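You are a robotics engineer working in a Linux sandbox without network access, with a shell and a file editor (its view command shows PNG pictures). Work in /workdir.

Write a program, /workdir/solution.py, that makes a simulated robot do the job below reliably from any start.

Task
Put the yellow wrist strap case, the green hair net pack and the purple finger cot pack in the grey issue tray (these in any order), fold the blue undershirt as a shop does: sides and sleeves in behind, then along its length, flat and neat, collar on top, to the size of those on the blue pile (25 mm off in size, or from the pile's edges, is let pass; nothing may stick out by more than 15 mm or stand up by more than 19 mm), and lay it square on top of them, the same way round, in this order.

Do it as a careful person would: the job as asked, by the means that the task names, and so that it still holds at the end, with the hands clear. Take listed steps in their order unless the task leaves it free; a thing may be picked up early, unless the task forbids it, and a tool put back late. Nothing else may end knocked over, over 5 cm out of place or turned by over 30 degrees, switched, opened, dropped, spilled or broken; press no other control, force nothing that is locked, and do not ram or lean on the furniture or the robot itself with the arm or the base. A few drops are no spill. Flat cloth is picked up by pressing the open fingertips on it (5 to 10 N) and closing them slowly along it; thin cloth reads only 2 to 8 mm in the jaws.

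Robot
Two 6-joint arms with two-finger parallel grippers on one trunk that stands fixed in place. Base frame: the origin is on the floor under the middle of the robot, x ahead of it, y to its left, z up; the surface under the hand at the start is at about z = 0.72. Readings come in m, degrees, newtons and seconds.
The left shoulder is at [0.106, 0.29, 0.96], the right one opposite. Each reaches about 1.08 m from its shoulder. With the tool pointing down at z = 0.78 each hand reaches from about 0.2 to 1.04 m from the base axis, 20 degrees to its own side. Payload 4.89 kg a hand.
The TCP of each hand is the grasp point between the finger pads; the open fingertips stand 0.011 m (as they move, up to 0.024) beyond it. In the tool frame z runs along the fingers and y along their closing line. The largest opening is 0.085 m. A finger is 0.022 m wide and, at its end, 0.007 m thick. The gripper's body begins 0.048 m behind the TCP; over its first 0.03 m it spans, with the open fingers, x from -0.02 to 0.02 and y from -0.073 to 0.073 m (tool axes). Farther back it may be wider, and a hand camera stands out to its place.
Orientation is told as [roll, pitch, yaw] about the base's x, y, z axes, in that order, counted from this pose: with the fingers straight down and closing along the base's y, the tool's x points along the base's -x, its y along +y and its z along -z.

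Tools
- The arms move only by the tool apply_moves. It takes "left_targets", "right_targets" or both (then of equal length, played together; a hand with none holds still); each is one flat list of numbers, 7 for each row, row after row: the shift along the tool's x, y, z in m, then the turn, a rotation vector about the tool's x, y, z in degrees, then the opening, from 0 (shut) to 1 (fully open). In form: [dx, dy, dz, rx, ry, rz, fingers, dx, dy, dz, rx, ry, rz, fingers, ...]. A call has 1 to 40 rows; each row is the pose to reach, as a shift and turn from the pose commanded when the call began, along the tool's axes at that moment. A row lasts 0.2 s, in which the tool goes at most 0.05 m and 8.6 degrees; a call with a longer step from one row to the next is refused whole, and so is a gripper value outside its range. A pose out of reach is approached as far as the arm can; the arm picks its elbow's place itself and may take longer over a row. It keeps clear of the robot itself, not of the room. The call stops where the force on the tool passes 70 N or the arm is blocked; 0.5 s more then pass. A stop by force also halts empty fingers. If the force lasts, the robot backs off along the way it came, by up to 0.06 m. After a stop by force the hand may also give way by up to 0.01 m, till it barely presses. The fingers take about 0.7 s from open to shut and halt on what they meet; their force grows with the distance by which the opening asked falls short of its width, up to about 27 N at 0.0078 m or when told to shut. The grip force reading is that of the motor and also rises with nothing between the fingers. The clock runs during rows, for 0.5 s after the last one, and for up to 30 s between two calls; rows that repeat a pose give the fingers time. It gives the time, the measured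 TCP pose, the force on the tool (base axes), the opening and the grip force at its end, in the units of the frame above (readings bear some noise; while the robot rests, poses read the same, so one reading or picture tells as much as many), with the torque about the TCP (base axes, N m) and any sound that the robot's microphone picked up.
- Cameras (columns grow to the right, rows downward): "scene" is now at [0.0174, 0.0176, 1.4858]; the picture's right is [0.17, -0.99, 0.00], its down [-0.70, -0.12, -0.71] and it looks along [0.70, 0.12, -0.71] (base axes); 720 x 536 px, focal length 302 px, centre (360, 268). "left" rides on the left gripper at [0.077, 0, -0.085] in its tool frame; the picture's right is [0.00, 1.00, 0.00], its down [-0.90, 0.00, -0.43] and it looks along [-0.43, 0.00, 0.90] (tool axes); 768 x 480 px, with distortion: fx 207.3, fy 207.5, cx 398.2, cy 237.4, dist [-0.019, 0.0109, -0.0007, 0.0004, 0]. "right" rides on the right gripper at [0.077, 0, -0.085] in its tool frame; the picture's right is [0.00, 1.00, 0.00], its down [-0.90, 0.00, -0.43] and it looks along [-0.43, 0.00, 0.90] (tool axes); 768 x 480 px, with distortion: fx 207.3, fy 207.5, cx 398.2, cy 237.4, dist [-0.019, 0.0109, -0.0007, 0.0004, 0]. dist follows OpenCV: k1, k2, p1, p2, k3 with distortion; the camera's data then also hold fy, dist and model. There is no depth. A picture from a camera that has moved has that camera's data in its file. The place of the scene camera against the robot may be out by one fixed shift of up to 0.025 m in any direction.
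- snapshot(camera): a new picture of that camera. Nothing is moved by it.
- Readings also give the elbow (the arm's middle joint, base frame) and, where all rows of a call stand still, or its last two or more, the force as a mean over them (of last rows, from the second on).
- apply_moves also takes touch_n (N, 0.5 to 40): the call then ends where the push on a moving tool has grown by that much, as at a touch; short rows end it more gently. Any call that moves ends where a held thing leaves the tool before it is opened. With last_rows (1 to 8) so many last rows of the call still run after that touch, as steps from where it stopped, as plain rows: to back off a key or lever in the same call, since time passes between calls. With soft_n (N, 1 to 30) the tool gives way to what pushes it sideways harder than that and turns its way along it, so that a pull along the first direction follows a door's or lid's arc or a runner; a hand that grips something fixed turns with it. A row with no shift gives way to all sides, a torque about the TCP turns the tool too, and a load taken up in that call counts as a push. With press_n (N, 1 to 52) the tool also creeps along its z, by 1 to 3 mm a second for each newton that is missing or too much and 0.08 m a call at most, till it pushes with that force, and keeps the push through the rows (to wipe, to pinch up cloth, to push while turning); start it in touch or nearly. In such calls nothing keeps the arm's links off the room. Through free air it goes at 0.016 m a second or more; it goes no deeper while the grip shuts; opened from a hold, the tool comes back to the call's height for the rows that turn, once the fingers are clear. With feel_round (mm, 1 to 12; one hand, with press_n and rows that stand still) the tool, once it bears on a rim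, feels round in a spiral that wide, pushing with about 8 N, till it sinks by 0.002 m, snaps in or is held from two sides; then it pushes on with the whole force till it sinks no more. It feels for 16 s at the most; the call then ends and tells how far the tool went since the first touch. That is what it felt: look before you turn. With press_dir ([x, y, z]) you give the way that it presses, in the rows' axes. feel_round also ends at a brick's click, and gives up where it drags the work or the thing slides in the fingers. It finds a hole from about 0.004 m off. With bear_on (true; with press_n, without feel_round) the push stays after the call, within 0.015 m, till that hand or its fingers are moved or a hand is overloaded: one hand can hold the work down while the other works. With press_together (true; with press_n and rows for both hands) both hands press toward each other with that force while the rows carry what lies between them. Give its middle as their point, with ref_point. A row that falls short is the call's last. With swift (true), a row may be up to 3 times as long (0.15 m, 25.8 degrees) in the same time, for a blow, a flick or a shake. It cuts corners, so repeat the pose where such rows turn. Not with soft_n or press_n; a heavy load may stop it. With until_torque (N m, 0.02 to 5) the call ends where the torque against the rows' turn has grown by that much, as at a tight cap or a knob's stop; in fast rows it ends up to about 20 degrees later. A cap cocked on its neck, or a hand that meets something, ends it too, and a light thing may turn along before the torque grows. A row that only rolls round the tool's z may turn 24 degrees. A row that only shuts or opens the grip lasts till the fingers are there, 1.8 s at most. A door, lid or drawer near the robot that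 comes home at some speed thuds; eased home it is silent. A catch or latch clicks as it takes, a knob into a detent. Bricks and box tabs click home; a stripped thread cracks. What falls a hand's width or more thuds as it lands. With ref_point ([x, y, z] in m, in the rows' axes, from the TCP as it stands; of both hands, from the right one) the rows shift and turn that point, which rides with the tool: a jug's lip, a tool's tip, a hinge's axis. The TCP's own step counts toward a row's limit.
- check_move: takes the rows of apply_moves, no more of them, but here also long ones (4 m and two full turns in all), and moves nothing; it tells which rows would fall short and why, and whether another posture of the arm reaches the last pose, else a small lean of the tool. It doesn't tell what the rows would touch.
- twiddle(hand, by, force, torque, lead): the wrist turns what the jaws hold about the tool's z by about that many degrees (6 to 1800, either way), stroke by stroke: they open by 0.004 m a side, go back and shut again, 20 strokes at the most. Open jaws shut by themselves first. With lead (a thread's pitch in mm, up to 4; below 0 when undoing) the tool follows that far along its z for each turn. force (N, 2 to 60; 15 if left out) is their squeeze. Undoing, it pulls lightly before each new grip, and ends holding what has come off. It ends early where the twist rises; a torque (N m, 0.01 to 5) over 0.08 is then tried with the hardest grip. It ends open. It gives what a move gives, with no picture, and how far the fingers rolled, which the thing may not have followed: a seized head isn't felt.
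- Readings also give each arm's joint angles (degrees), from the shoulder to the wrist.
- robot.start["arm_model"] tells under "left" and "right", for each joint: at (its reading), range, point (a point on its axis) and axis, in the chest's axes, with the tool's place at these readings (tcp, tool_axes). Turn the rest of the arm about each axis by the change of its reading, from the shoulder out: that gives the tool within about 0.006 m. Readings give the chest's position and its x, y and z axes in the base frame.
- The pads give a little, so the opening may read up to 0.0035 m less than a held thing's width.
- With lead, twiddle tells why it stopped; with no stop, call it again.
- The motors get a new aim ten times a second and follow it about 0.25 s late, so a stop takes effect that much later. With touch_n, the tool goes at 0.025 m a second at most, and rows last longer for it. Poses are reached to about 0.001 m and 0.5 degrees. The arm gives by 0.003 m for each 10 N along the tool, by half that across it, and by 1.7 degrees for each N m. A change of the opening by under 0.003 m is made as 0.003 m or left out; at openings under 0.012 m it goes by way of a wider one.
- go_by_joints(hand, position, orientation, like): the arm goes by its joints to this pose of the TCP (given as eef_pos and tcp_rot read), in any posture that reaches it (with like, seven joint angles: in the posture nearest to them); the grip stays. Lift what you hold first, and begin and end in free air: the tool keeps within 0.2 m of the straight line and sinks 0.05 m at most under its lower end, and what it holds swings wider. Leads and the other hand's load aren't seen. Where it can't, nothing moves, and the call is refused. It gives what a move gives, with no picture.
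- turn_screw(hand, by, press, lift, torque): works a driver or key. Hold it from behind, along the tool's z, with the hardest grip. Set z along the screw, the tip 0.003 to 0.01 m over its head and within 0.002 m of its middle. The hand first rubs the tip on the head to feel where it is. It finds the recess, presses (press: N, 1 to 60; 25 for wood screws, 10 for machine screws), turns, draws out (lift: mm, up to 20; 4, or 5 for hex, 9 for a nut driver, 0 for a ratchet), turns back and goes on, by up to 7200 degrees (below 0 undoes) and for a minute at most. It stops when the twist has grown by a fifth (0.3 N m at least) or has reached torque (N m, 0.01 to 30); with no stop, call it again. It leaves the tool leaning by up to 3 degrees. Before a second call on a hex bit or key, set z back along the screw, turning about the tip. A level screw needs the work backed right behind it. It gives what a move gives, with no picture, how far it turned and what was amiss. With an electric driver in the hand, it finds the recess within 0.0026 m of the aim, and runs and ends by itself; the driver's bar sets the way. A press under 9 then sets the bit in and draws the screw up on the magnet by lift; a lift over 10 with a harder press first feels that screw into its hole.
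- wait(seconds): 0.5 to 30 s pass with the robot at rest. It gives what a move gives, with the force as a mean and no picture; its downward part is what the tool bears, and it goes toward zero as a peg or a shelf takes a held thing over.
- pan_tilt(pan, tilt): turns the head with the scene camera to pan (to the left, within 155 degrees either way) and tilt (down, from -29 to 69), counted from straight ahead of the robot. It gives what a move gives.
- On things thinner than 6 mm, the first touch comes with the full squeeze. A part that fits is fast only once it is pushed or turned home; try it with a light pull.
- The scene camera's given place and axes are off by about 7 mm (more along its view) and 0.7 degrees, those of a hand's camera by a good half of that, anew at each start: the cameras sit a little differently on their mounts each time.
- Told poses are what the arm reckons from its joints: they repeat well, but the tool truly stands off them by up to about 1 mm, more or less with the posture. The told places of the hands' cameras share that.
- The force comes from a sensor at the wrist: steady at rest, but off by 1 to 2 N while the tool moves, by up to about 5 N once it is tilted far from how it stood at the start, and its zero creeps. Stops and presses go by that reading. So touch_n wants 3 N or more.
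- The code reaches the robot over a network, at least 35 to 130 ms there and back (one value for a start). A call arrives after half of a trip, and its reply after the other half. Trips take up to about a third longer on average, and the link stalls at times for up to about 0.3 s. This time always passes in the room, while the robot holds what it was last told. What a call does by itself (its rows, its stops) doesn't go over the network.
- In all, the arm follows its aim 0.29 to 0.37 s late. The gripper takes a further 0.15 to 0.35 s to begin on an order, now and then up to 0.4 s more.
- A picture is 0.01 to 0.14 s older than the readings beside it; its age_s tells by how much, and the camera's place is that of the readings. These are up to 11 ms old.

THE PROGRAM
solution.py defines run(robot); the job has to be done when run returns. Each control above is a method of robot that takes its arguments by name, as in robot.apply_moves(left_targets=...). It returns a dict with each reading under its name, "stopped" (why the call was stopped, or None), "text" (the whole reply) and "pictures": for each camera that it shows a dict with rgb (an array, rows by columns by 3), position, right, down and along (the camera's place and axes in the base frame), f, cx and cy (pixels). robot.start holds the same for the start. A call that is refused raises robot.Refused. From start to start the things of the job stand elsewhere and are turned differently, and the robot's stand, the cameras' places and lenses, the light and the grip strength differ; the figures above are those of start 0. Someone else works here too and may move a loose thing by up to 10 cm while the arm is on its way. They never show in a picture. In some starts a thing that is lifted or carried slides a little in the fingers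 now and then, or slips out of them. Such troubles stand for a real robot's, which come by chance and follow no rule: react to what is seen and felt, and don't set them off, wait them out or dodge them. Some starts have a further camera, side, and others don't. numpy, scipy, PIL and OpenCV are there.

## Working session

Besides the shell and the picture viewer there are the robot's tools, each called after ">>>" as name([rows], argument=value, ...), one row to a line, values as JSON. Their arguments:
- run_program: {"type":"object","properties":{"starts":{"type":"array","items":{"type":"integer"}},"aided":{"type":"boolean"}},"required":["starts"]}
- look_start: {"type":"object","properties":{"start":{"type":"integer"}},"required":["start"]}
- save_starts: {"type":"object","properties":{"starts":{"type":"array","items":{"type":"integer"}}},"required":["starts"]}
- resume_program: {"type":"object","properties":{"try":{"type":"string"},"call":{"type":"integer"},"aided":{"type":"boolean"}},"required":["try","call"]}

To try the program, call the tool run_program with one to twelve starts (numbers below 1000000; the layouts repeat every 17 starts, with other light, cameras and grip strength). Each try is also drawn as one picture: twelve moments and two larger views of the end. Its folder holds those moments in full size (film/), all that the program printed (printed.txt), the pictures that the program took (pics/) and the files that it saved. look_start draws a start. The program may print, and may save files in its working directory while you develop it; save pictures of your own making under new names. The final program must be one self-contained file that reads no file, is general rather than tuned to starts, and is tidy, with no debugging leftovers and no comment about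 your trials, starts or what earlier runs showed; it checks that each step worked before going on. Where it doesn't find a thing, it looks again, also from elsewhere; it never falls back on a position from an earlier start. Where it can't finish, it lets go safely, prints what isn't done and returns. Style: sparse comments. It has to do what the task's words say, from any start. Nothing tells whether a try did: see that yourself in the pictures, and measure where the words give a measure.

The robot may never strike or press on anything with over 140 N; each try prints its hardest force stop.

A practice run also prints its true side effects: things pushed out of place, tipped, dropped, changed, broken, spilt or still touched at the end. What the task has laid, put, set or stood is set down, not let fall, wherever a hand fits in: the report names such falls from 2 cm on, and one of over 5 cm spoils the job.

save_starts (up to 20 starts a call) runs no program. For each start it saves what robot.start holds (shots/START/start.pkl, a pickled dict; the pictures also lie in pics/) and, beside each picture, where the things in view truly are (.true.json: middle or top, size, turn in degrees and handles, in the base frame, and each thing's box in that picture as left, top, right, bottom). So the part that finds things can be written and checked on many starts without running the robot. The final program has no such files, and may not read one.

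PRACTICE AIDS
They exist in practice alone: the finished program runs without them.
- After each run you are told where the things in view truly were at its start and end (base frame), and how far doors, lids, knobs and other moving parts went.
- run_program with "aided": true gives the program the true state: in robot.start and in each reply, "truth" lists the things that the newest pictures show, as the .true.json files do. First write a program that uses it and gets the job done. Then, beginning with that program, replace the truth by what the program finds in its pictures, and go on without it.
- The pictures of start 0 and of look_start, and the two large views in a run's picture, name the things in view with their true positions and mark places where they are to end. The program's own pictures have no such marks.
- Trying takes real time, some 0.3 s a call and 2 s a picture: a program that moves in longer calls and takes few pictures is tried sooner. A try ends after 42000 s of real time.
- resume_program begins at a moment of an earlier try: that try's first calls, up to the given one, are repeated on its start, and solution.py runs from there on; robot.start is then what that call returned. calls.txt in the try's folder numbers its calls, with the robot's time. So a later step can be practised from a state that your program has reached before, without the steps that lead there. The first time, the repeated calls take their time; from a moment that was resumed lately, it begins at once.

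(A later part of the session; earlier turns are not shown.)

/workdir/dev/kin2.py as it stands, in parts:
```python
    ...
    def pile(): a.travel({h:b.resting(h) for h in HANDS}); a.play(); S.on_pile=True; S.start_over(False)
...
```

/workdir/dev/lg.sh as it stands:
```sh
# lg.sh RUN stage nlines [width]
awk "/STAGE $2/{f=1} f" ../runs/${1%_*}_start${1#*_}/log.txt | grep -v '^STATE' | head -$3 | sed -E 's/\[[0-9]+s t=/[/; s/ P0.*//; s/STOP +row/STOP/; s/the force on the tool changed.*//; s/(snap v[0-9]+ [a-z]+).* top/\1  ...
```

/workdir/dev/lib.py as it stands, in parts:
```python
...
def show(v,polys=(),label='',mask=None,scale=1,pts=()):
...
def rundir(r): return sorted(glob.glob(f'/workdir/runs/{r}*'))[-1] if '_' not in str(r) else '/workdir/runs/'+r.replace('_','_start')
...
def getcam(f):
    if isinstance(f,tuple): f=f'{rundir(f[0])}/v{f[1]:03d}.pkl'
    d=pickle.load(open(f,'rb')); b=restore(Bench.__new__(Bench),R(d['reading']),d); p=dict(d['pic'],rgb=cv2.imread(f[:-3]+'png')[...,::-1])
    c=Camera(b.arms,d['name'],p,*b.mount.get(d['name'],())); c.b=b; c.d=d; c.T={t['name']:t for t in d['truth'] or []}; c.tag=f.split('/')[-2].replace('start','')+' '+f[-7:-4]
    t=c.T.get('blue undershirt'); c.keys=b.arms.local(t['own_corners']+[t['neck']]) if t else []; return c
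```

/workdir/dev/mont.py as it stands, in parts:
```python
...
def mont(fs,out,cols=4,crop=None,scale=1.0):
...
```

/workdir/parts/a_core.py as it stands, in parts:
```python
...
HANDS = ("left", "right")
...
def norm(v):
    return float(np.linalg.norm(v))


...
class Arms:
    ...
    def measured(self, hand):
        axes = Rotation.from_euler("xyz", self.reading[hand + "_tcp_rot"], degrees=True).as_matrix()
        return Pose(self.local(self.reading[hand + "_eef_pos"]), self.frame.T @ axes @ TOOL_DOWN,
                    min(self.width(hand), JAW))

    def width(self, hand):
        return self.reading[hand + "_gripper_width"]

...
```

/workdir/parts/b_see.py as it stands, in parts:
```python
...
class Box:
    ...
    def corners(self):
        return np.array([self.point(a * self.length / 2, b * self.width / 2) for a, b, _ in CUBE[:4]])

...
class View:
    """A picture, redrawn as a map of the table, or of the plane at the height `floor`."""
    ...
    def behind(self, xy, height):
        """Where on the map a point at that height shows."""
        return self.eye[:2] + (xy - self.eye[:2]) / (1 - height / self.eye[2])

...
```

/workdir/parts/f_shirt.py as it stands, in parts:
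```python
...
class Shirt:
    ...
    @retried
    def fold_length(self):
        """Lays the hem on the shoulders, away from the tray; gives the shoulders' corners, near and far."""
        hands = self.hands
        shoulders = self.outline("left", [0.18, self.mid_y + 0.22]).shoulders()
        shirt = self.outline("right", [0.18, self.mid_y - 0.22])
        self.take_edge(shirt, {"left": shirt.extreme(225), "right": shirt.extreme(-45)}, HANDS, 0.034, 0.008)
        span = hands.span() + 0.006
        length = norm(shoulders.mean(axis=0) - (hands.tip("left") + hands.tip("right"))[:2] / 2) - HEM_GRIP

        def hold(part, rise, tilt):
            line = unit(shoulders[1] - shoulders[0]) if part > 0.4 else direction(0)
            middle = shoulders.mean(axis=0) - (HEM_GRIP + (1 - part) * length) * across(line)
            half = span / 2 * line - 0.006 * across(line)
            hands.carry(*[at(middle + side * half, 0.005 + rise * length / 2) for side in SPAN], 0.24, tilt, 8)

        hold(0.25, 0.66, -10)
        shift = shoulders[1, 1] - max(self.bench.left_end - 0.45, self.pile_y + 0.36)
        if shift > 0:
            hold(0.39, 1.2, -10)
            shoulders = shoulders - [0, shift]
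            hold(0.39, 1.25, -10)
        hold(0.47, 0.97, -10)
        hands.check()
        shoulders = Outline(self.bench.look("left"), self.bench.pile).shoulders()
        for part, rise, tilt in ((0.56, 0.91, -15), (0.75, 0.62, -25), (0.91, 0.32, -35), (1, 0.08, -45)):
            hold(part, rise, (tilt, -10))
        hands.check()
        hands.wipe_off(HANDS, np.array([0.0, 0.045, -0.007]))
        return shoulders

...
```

```bash
cd /workdir/dev && cat st.py; sh lg.sh 065_85 take_neck 12 230; echo; sh lg.sh 065_78 trail 32 200; python st.py 065_78 trail 24 0 0.7
```

```text
"""st.py runs stage n [skip] [scale]: n snaps from that stage on, a row a run"""
from lib import *
import re
ims=[]; n=int(sys.argv[3]); A=sys.argv[4:]+['','']; skip=int(A[0] or 0)
for r in sys.argv[1].split(','):
    txt=open(rundir(r)+'/log.txt').read(); K=re.findall(r'snap v(\d+)',txt.split('STAGE '+sys.argv[2],1)[1])[skip:skip+n]
    for k in K:
        c=getcam((r,int(k)))
        if c.name=='scene':
            u=c.project(np.array([0.25,c.b.pile.corners()[:,1].max()+0.36,0.05])); f=c.picture['f']; im=cv2.getRectSubPix(cv2.resize(np.ascontiguousarray(c.picture['rgb'][...,::-1]),None,fx=450/f,fy=450/f),(450,310),tuple((u*450/f).tolist())); cv2.putText(im,c.tag,(4,16),0,0.5,(0,255,255),1)
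        else:
            y=c.b.pile.corners()[:,1].max(); v=View(c,x=(-0.06,0.56),y=(y,y+0.9)); im=show(v,[],c.tag,pts=[v.behind(p[:2],p[2]) for p in c.keys if p[2]<0.2])
        ims.append(im)
    ims+=[np.zeros((9,9,3),np.uint8)]*(n-len(K))
mont(ims,'/workdir/v/b.png',n if n>3 else 6,scale=float(A[1] or 0.65))
STAGE take_neck t 189.1 None
#83 [191.1] 6 |l [0.16,0.12,0.29] F[0.1,-0.7,-0.7] w0.0848 |r [0.435,-0.283,0.183] F[-0.2,-0.4,0.6] w0.0028 
  snap v048 left top 0.898
#84 [193.6] 8 |l [0.194,0.241,0.026] F[-0.5,-0.5,4.9] w0.0348 |r [0.435,-0.283,0.184] F[-0.4,0.0,0.0] w0.0028 
#85 [194.5] 1 |l [0.194,0.241,0.025] F[-0.8,-0.1,6.7] w0.0352 
#86 [200.3] 1 |l [0.195,0.241,0.027] F[0.5,-0.1,6.6] w0.0056 
#87 [201.9] 16 |l [0.178,0.201,0.345] F[-0.2,-1.0,-0.8] w0.0 |r [0.347,-0.187,0.203] F[-0.4,-0.9,0.3] w0.0028 STOP 4 (left hand): the held thing left the tool; the comman
TROUBLE Trouble a move was stopped take_neck:1411 stretch:1256 _slipcheck:1842 check:1243
STAGE put_down t 201.9 None
#88 [205.5] 11 |l [0.167,0.203,0.43] F[-0.8,-0.5,-0.5] w0.0348 |r [0.341,-0.187,0.157] F[-0.6,-1.2,-0.3] w0.0348 
STAGE trail t 205.5 None
#89 [207.2] 4 |l [0.049,0.33,0.33] F[-0.1,-0.9,-0.3] w0.0852 |r [0.181,-0.071,0.37] F[-0.7,-1.1,-0.3] w0.0852 

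STAGE trail t 99.0 None
#47 [103.0] 5 |l [0.1,0.378,0.331] F[-0.9,0.6,0.4] w0.0853 |r [0.181,-0.148,0.37] F[0.2,0.0,-0.2] w0.0853 
  snap v032 right top 0.832
#48 [104.8] 5 |l [0.155,0.132,0.261] F[-0.5,0.8,0.6] w0.0853 |r [0.1,-0.522,0.331] F[-0.4,0.6,0.4] w0.0853 
  snap v033 left top 0.832
#49 [108.1] 7 |l [0.186,0.112,0.031] F[-2.1,-0.8,12.4] w0.0353 |r [0.1,-0.522,0.331] F[-0.3,0.1,0.1] w0.0853 
#50 [109.8] 1 |l [0.187,0.112,0.032] F[0.4,0.7,8.1] w0.0047 
#51 [112.8] 11 |l [0.182,-0.204,0.772] F[-0.6,1.0,-2.6] w0.0043 |r [0.1,-0.522,0.331] F[0.4,0.1,-0.4] w0.0853 
#52 [116.3] 14 |l [0.2,0.303,0.235] F[-0.4,0.3,0.0] w0.004 |r [0.1,-0.522,0.331] F[0.4,0.2,0.4] w0.0853 
STAGE take_diagonal t 116.3 None
#53 [118.1] 5 |l [0.199,0.302,0.235] F[-0.7,-0.1,-0.1] w0.004 |r [0.159,-0.137,0.29] F[0.0,-0.2,0.4] w0.0853 
  snap v034 right top 0.952
#54 [122.5] 14 |l [0.199,0.302,0.235] F[-0.4,0.3,-0.4] w0.004 |r [0.159,-0.207,0.025] F[-0.4,1.1,1.9] w0.0053 
#55 [126.0] 12 |l [0.119,0.203,0.544] F[-0.3,0.5,-0.7] w0.004 |r [0.12,-0.317,0.545] F[0.1,0.8,-0.6] w0.0031 
#56 [129.1] 3 touch_n=3 |l [0.119,0.256,0.545] F[-0.6,-1.2,-0.1] w0.004 |r [0.12,-0.37,0.544] F[-0.3,2.3,-0.4] w0.0031 STOP 2 (left hand): 
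#57 [134.0] 20 |l [0.441,0.312,0.184] F[-0.9,-0.9,-0.2] w0.004 |r [0.44,-0.298,0.185] F[-0.0,1.3,-0.2] w0.0031 
  snap v035 scene top 0.9
#58 [137.1] 7 |l [0.42,0.213,0.178] F[-0.7,0.7,-0.3] w0.0353 |r [0.44,-0.298,0.185] F[-0.6,0.3,-0.3] w0.0031 
STAGE take_neck t 137.1 None
#59 [139.0] 6 |l [0.159,0.043,0.29] F[-0.4,0.8,0.5] w0.0853 |r [0.44,-0.298,0.185] F[-0.1,-0.2,0.1] w0.0031 
  snap v036 left top 0.898
#60 [142.4] 8 |l [0.225,0.179,0.026] F[-1.3,0.9,7.5] w0.0353 |r [0.44,-0.298,0.185] F[-0.4,0.4,-0.2] w0.0031 
#61 [144.2] 1 |l [0.225,0.179,0.028] F[1.1,0.5,7.4] w0.0028 
#62 [148.2] 16 |l [0.12,0.208,0.525] F[-0.8,-0.3,0.5] w0.0028 |r [0.121,-0.322,0.624] F[-1.3,1.1,-0.8] w0.0031 
#63 [151.4] 2 touch_n=3 |l [0.12,0.262,0.514] F[-0.3,-2.5,0.5] w0.0028 |r [0.12,-0.374,0.633] F[0.3,2.5,-1.4] w0.0037 STOP 2 (right hand): 
#64 [156.2] 20 |l [0.37,0.312,0.094] F[-0.8,-0.9,0.6] w0.0028 |r [0.443,-0.319,0.129] F[-0.5,2.3,0.3] w0.0037 
#65 [158.7] 6 |l [0.371,0.307,0.151] F[-0.4,0.5,0.4] w0.0347 |r [0.444,-0.314,0.138] F[-0.3,0.1,-0.2] w0.0357 
STAGE fold_far_side t 158.7 None
#66 [160.6] 6 |l [0.185,0.213,0.329] F[-0.4,1.0,0.4] w0.0849 |r [0.444,-0.315,0.138] F[0.1,0.4,0.2] w0.0357 
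  snap v037 left top 0.764
#67 [162.5] 4 |l [0.185,0.213,0.33] F[-1.0,0.1,0.8] w0.0849 |r [0.185,-0.207,0.331] F[0.6,0.7,0.7] w0.0853 
  snap v038 right top 0.764
```

View /workdir/v/b.png

```text
read_image /workdir/v/b.png failed: ret.returncode=1, ret.stderr=b'convert: the picture is 7560x218 pixels; each side may be at most 4096\n'
```

```bash
cd /workdir/dev && cat > rd.py <<'E'
"""rd.py run [first round] [last round] [cols] [scale]: the snaps of each round, keys named"""
from lib import *
import re
A=sys.argv[2:]+['']*4; ims=[]; cols=int(A[2] or 6); NM=['H1','H2','S2','S1','N']
for r in sys.argv[1].split(','):
  rounds=open(rundir(r)+'/log.txt').read().split('STAGE trail')[1:]
  for i,t in list(enumerate(rounds))[int(A[0] or 0):int(A[1] or 99)+1]:
    st='trail'; n=0
    for l in t.split('\n'):
        if l.startswith('STAGE'): st=l.split()[1]
        m=re.match(r'  snap v(\d+)',l)
        if st in('fold_length','put_down'): break
        if not m: continue
        n+=1
        if n==1: continue
        c=getcam((r,int(m.group(1)))); y=c.b.pile.corners()[:,1].max(); a=c.b.arms; held=''
        for h in HANDS:
            if 0.0008<a.width(h)<0.015 and len(c.keys):
                q=a.measured(h); d=np.linalg.norm(c.keys-q.p-0.02*q.axes[:,2],axis=1); held+=' %s=%s%+d'%(h[0],NM[d.argmin()],d.min()*100)
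        v=View(c,x=(-0.06,0.56),y=(y-0.05,y+0.85)); im=show(v,[],f'{c.tag} r{i} {st}\n{held}')
        for p,nm in zip(c.keys,NM):
            q=(v.behind(p[:2],min(p[2],0.2))-v.corner)/v.step; u=(int(im.shape[1]-q[1]),int(im.shape[0]-q[0])); cv2.circle(im,u,3,(0,0,255),-1); cv2.putText(im,nm,(u[0]+4,u[1]-3),0,0.5,(0,0,200),1)
        ims.append(im)
mont(ims,'/workdir/v/b.png',cols,scale=float(A[3] or 0.7))
E
python rd.py 065_78
```

```text
(no output)
```

View /workdir/v/b.png

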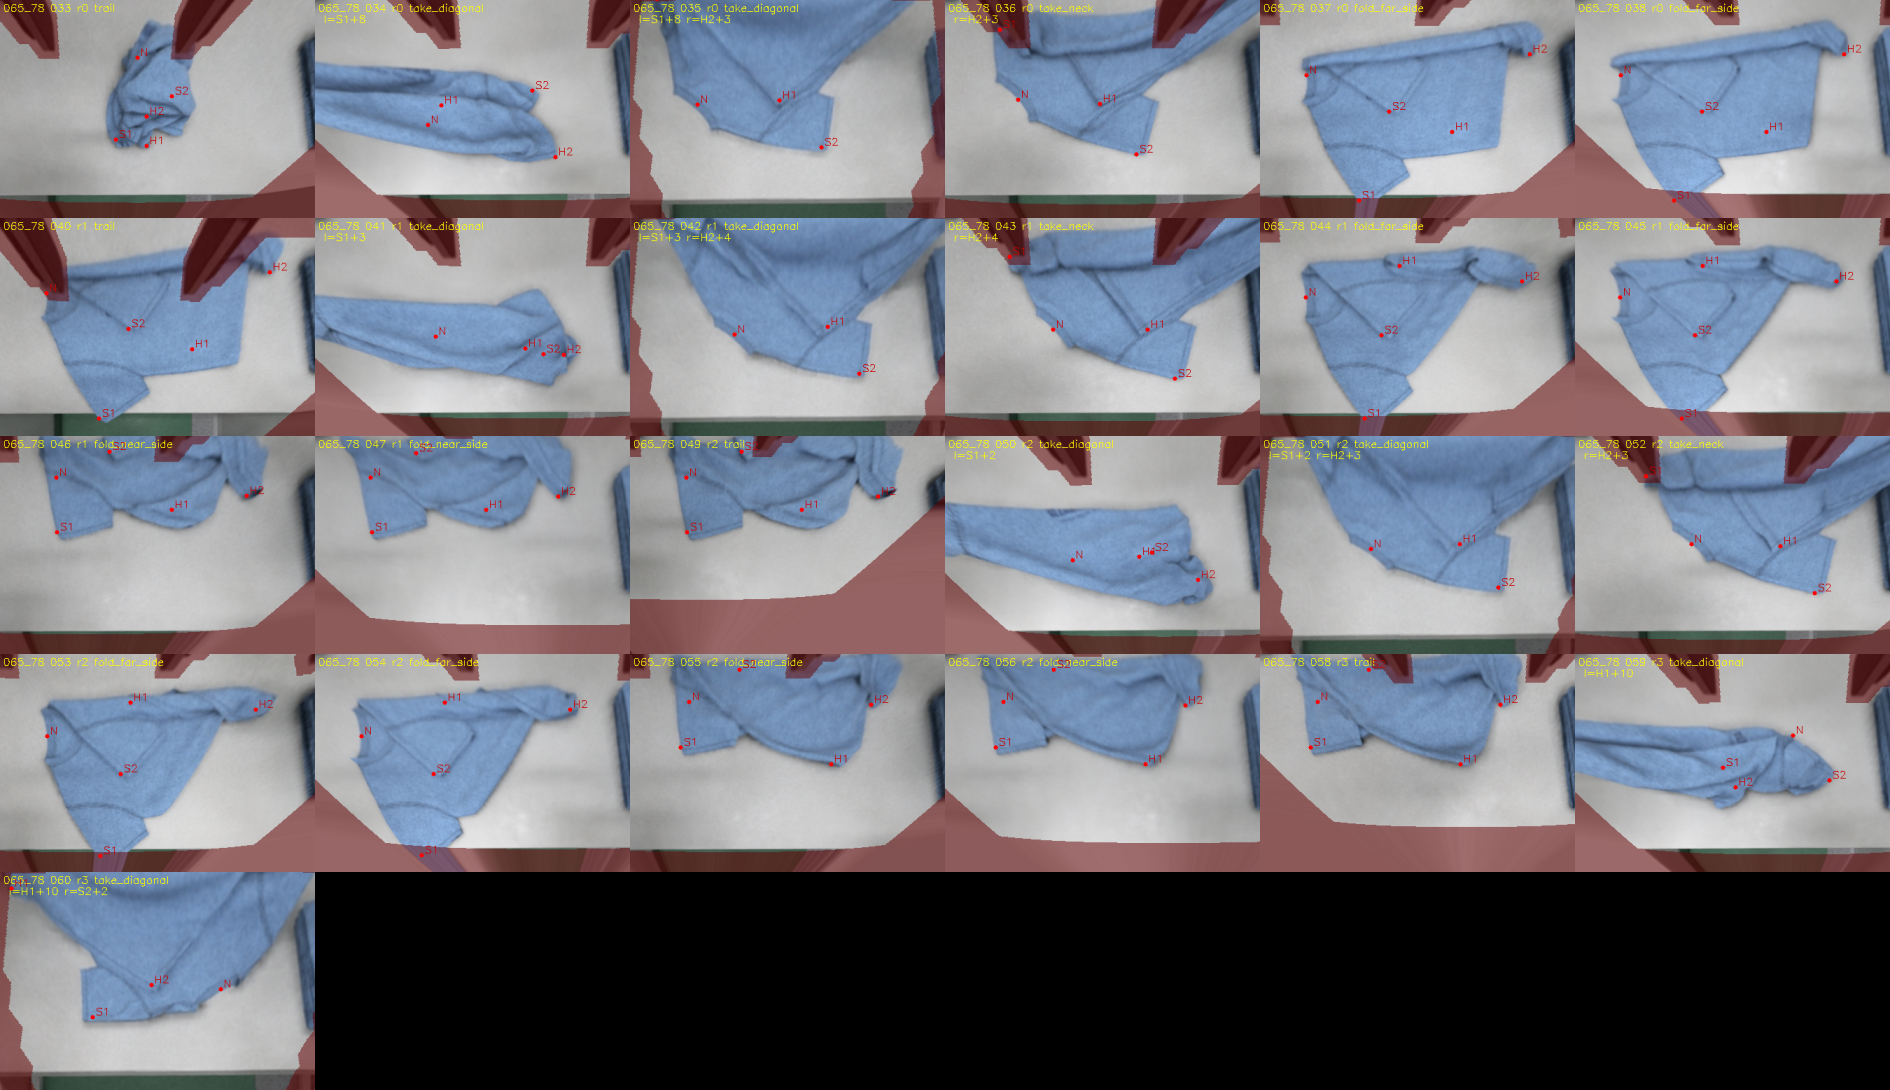

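```bash
cd /workdir/dev && python rd.py 065_86 0 9 6 0.68
```

```text
(no output)
```

View /workdir/v/b.png

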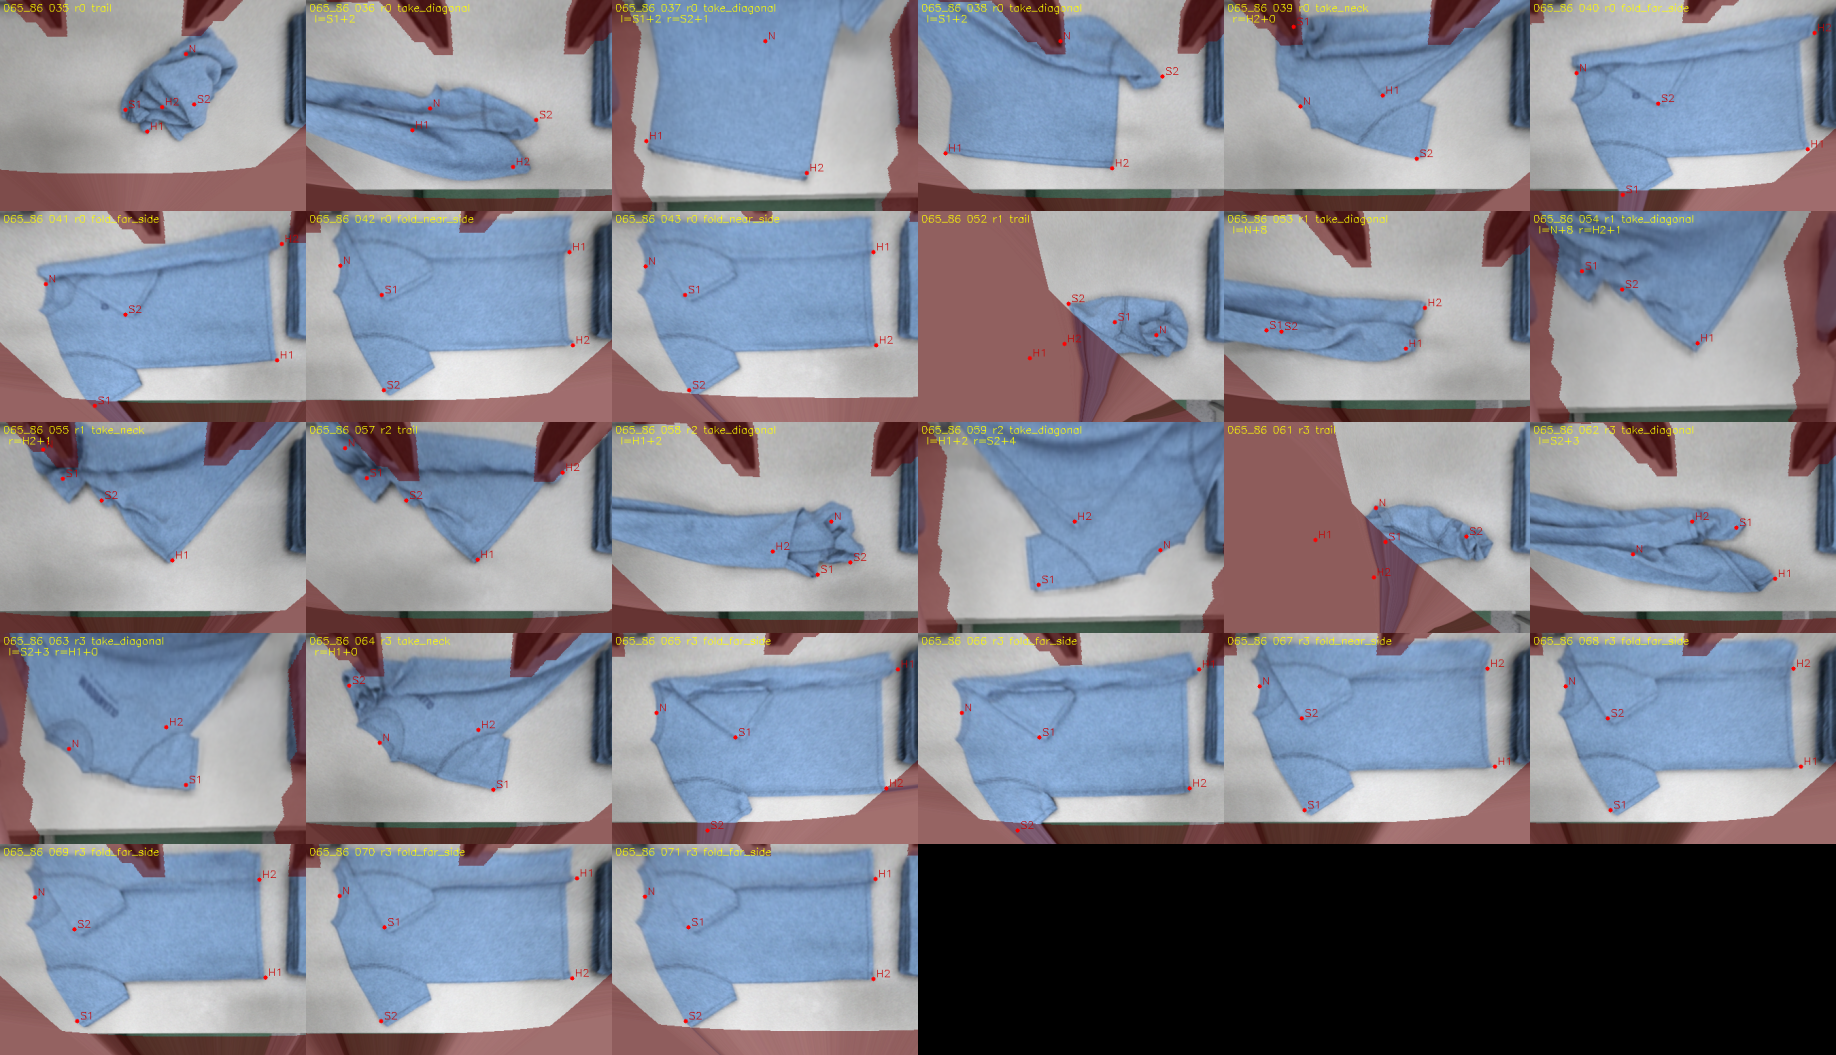

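```bash
cd /workdir/dev && python rd.py 064_66,065_80 0 9 7 0.6 && cp ../v/b.png ../v/c.png && python rd.py 065_76,065_79 1 9 7 0.6
```

```text
(no output)
```

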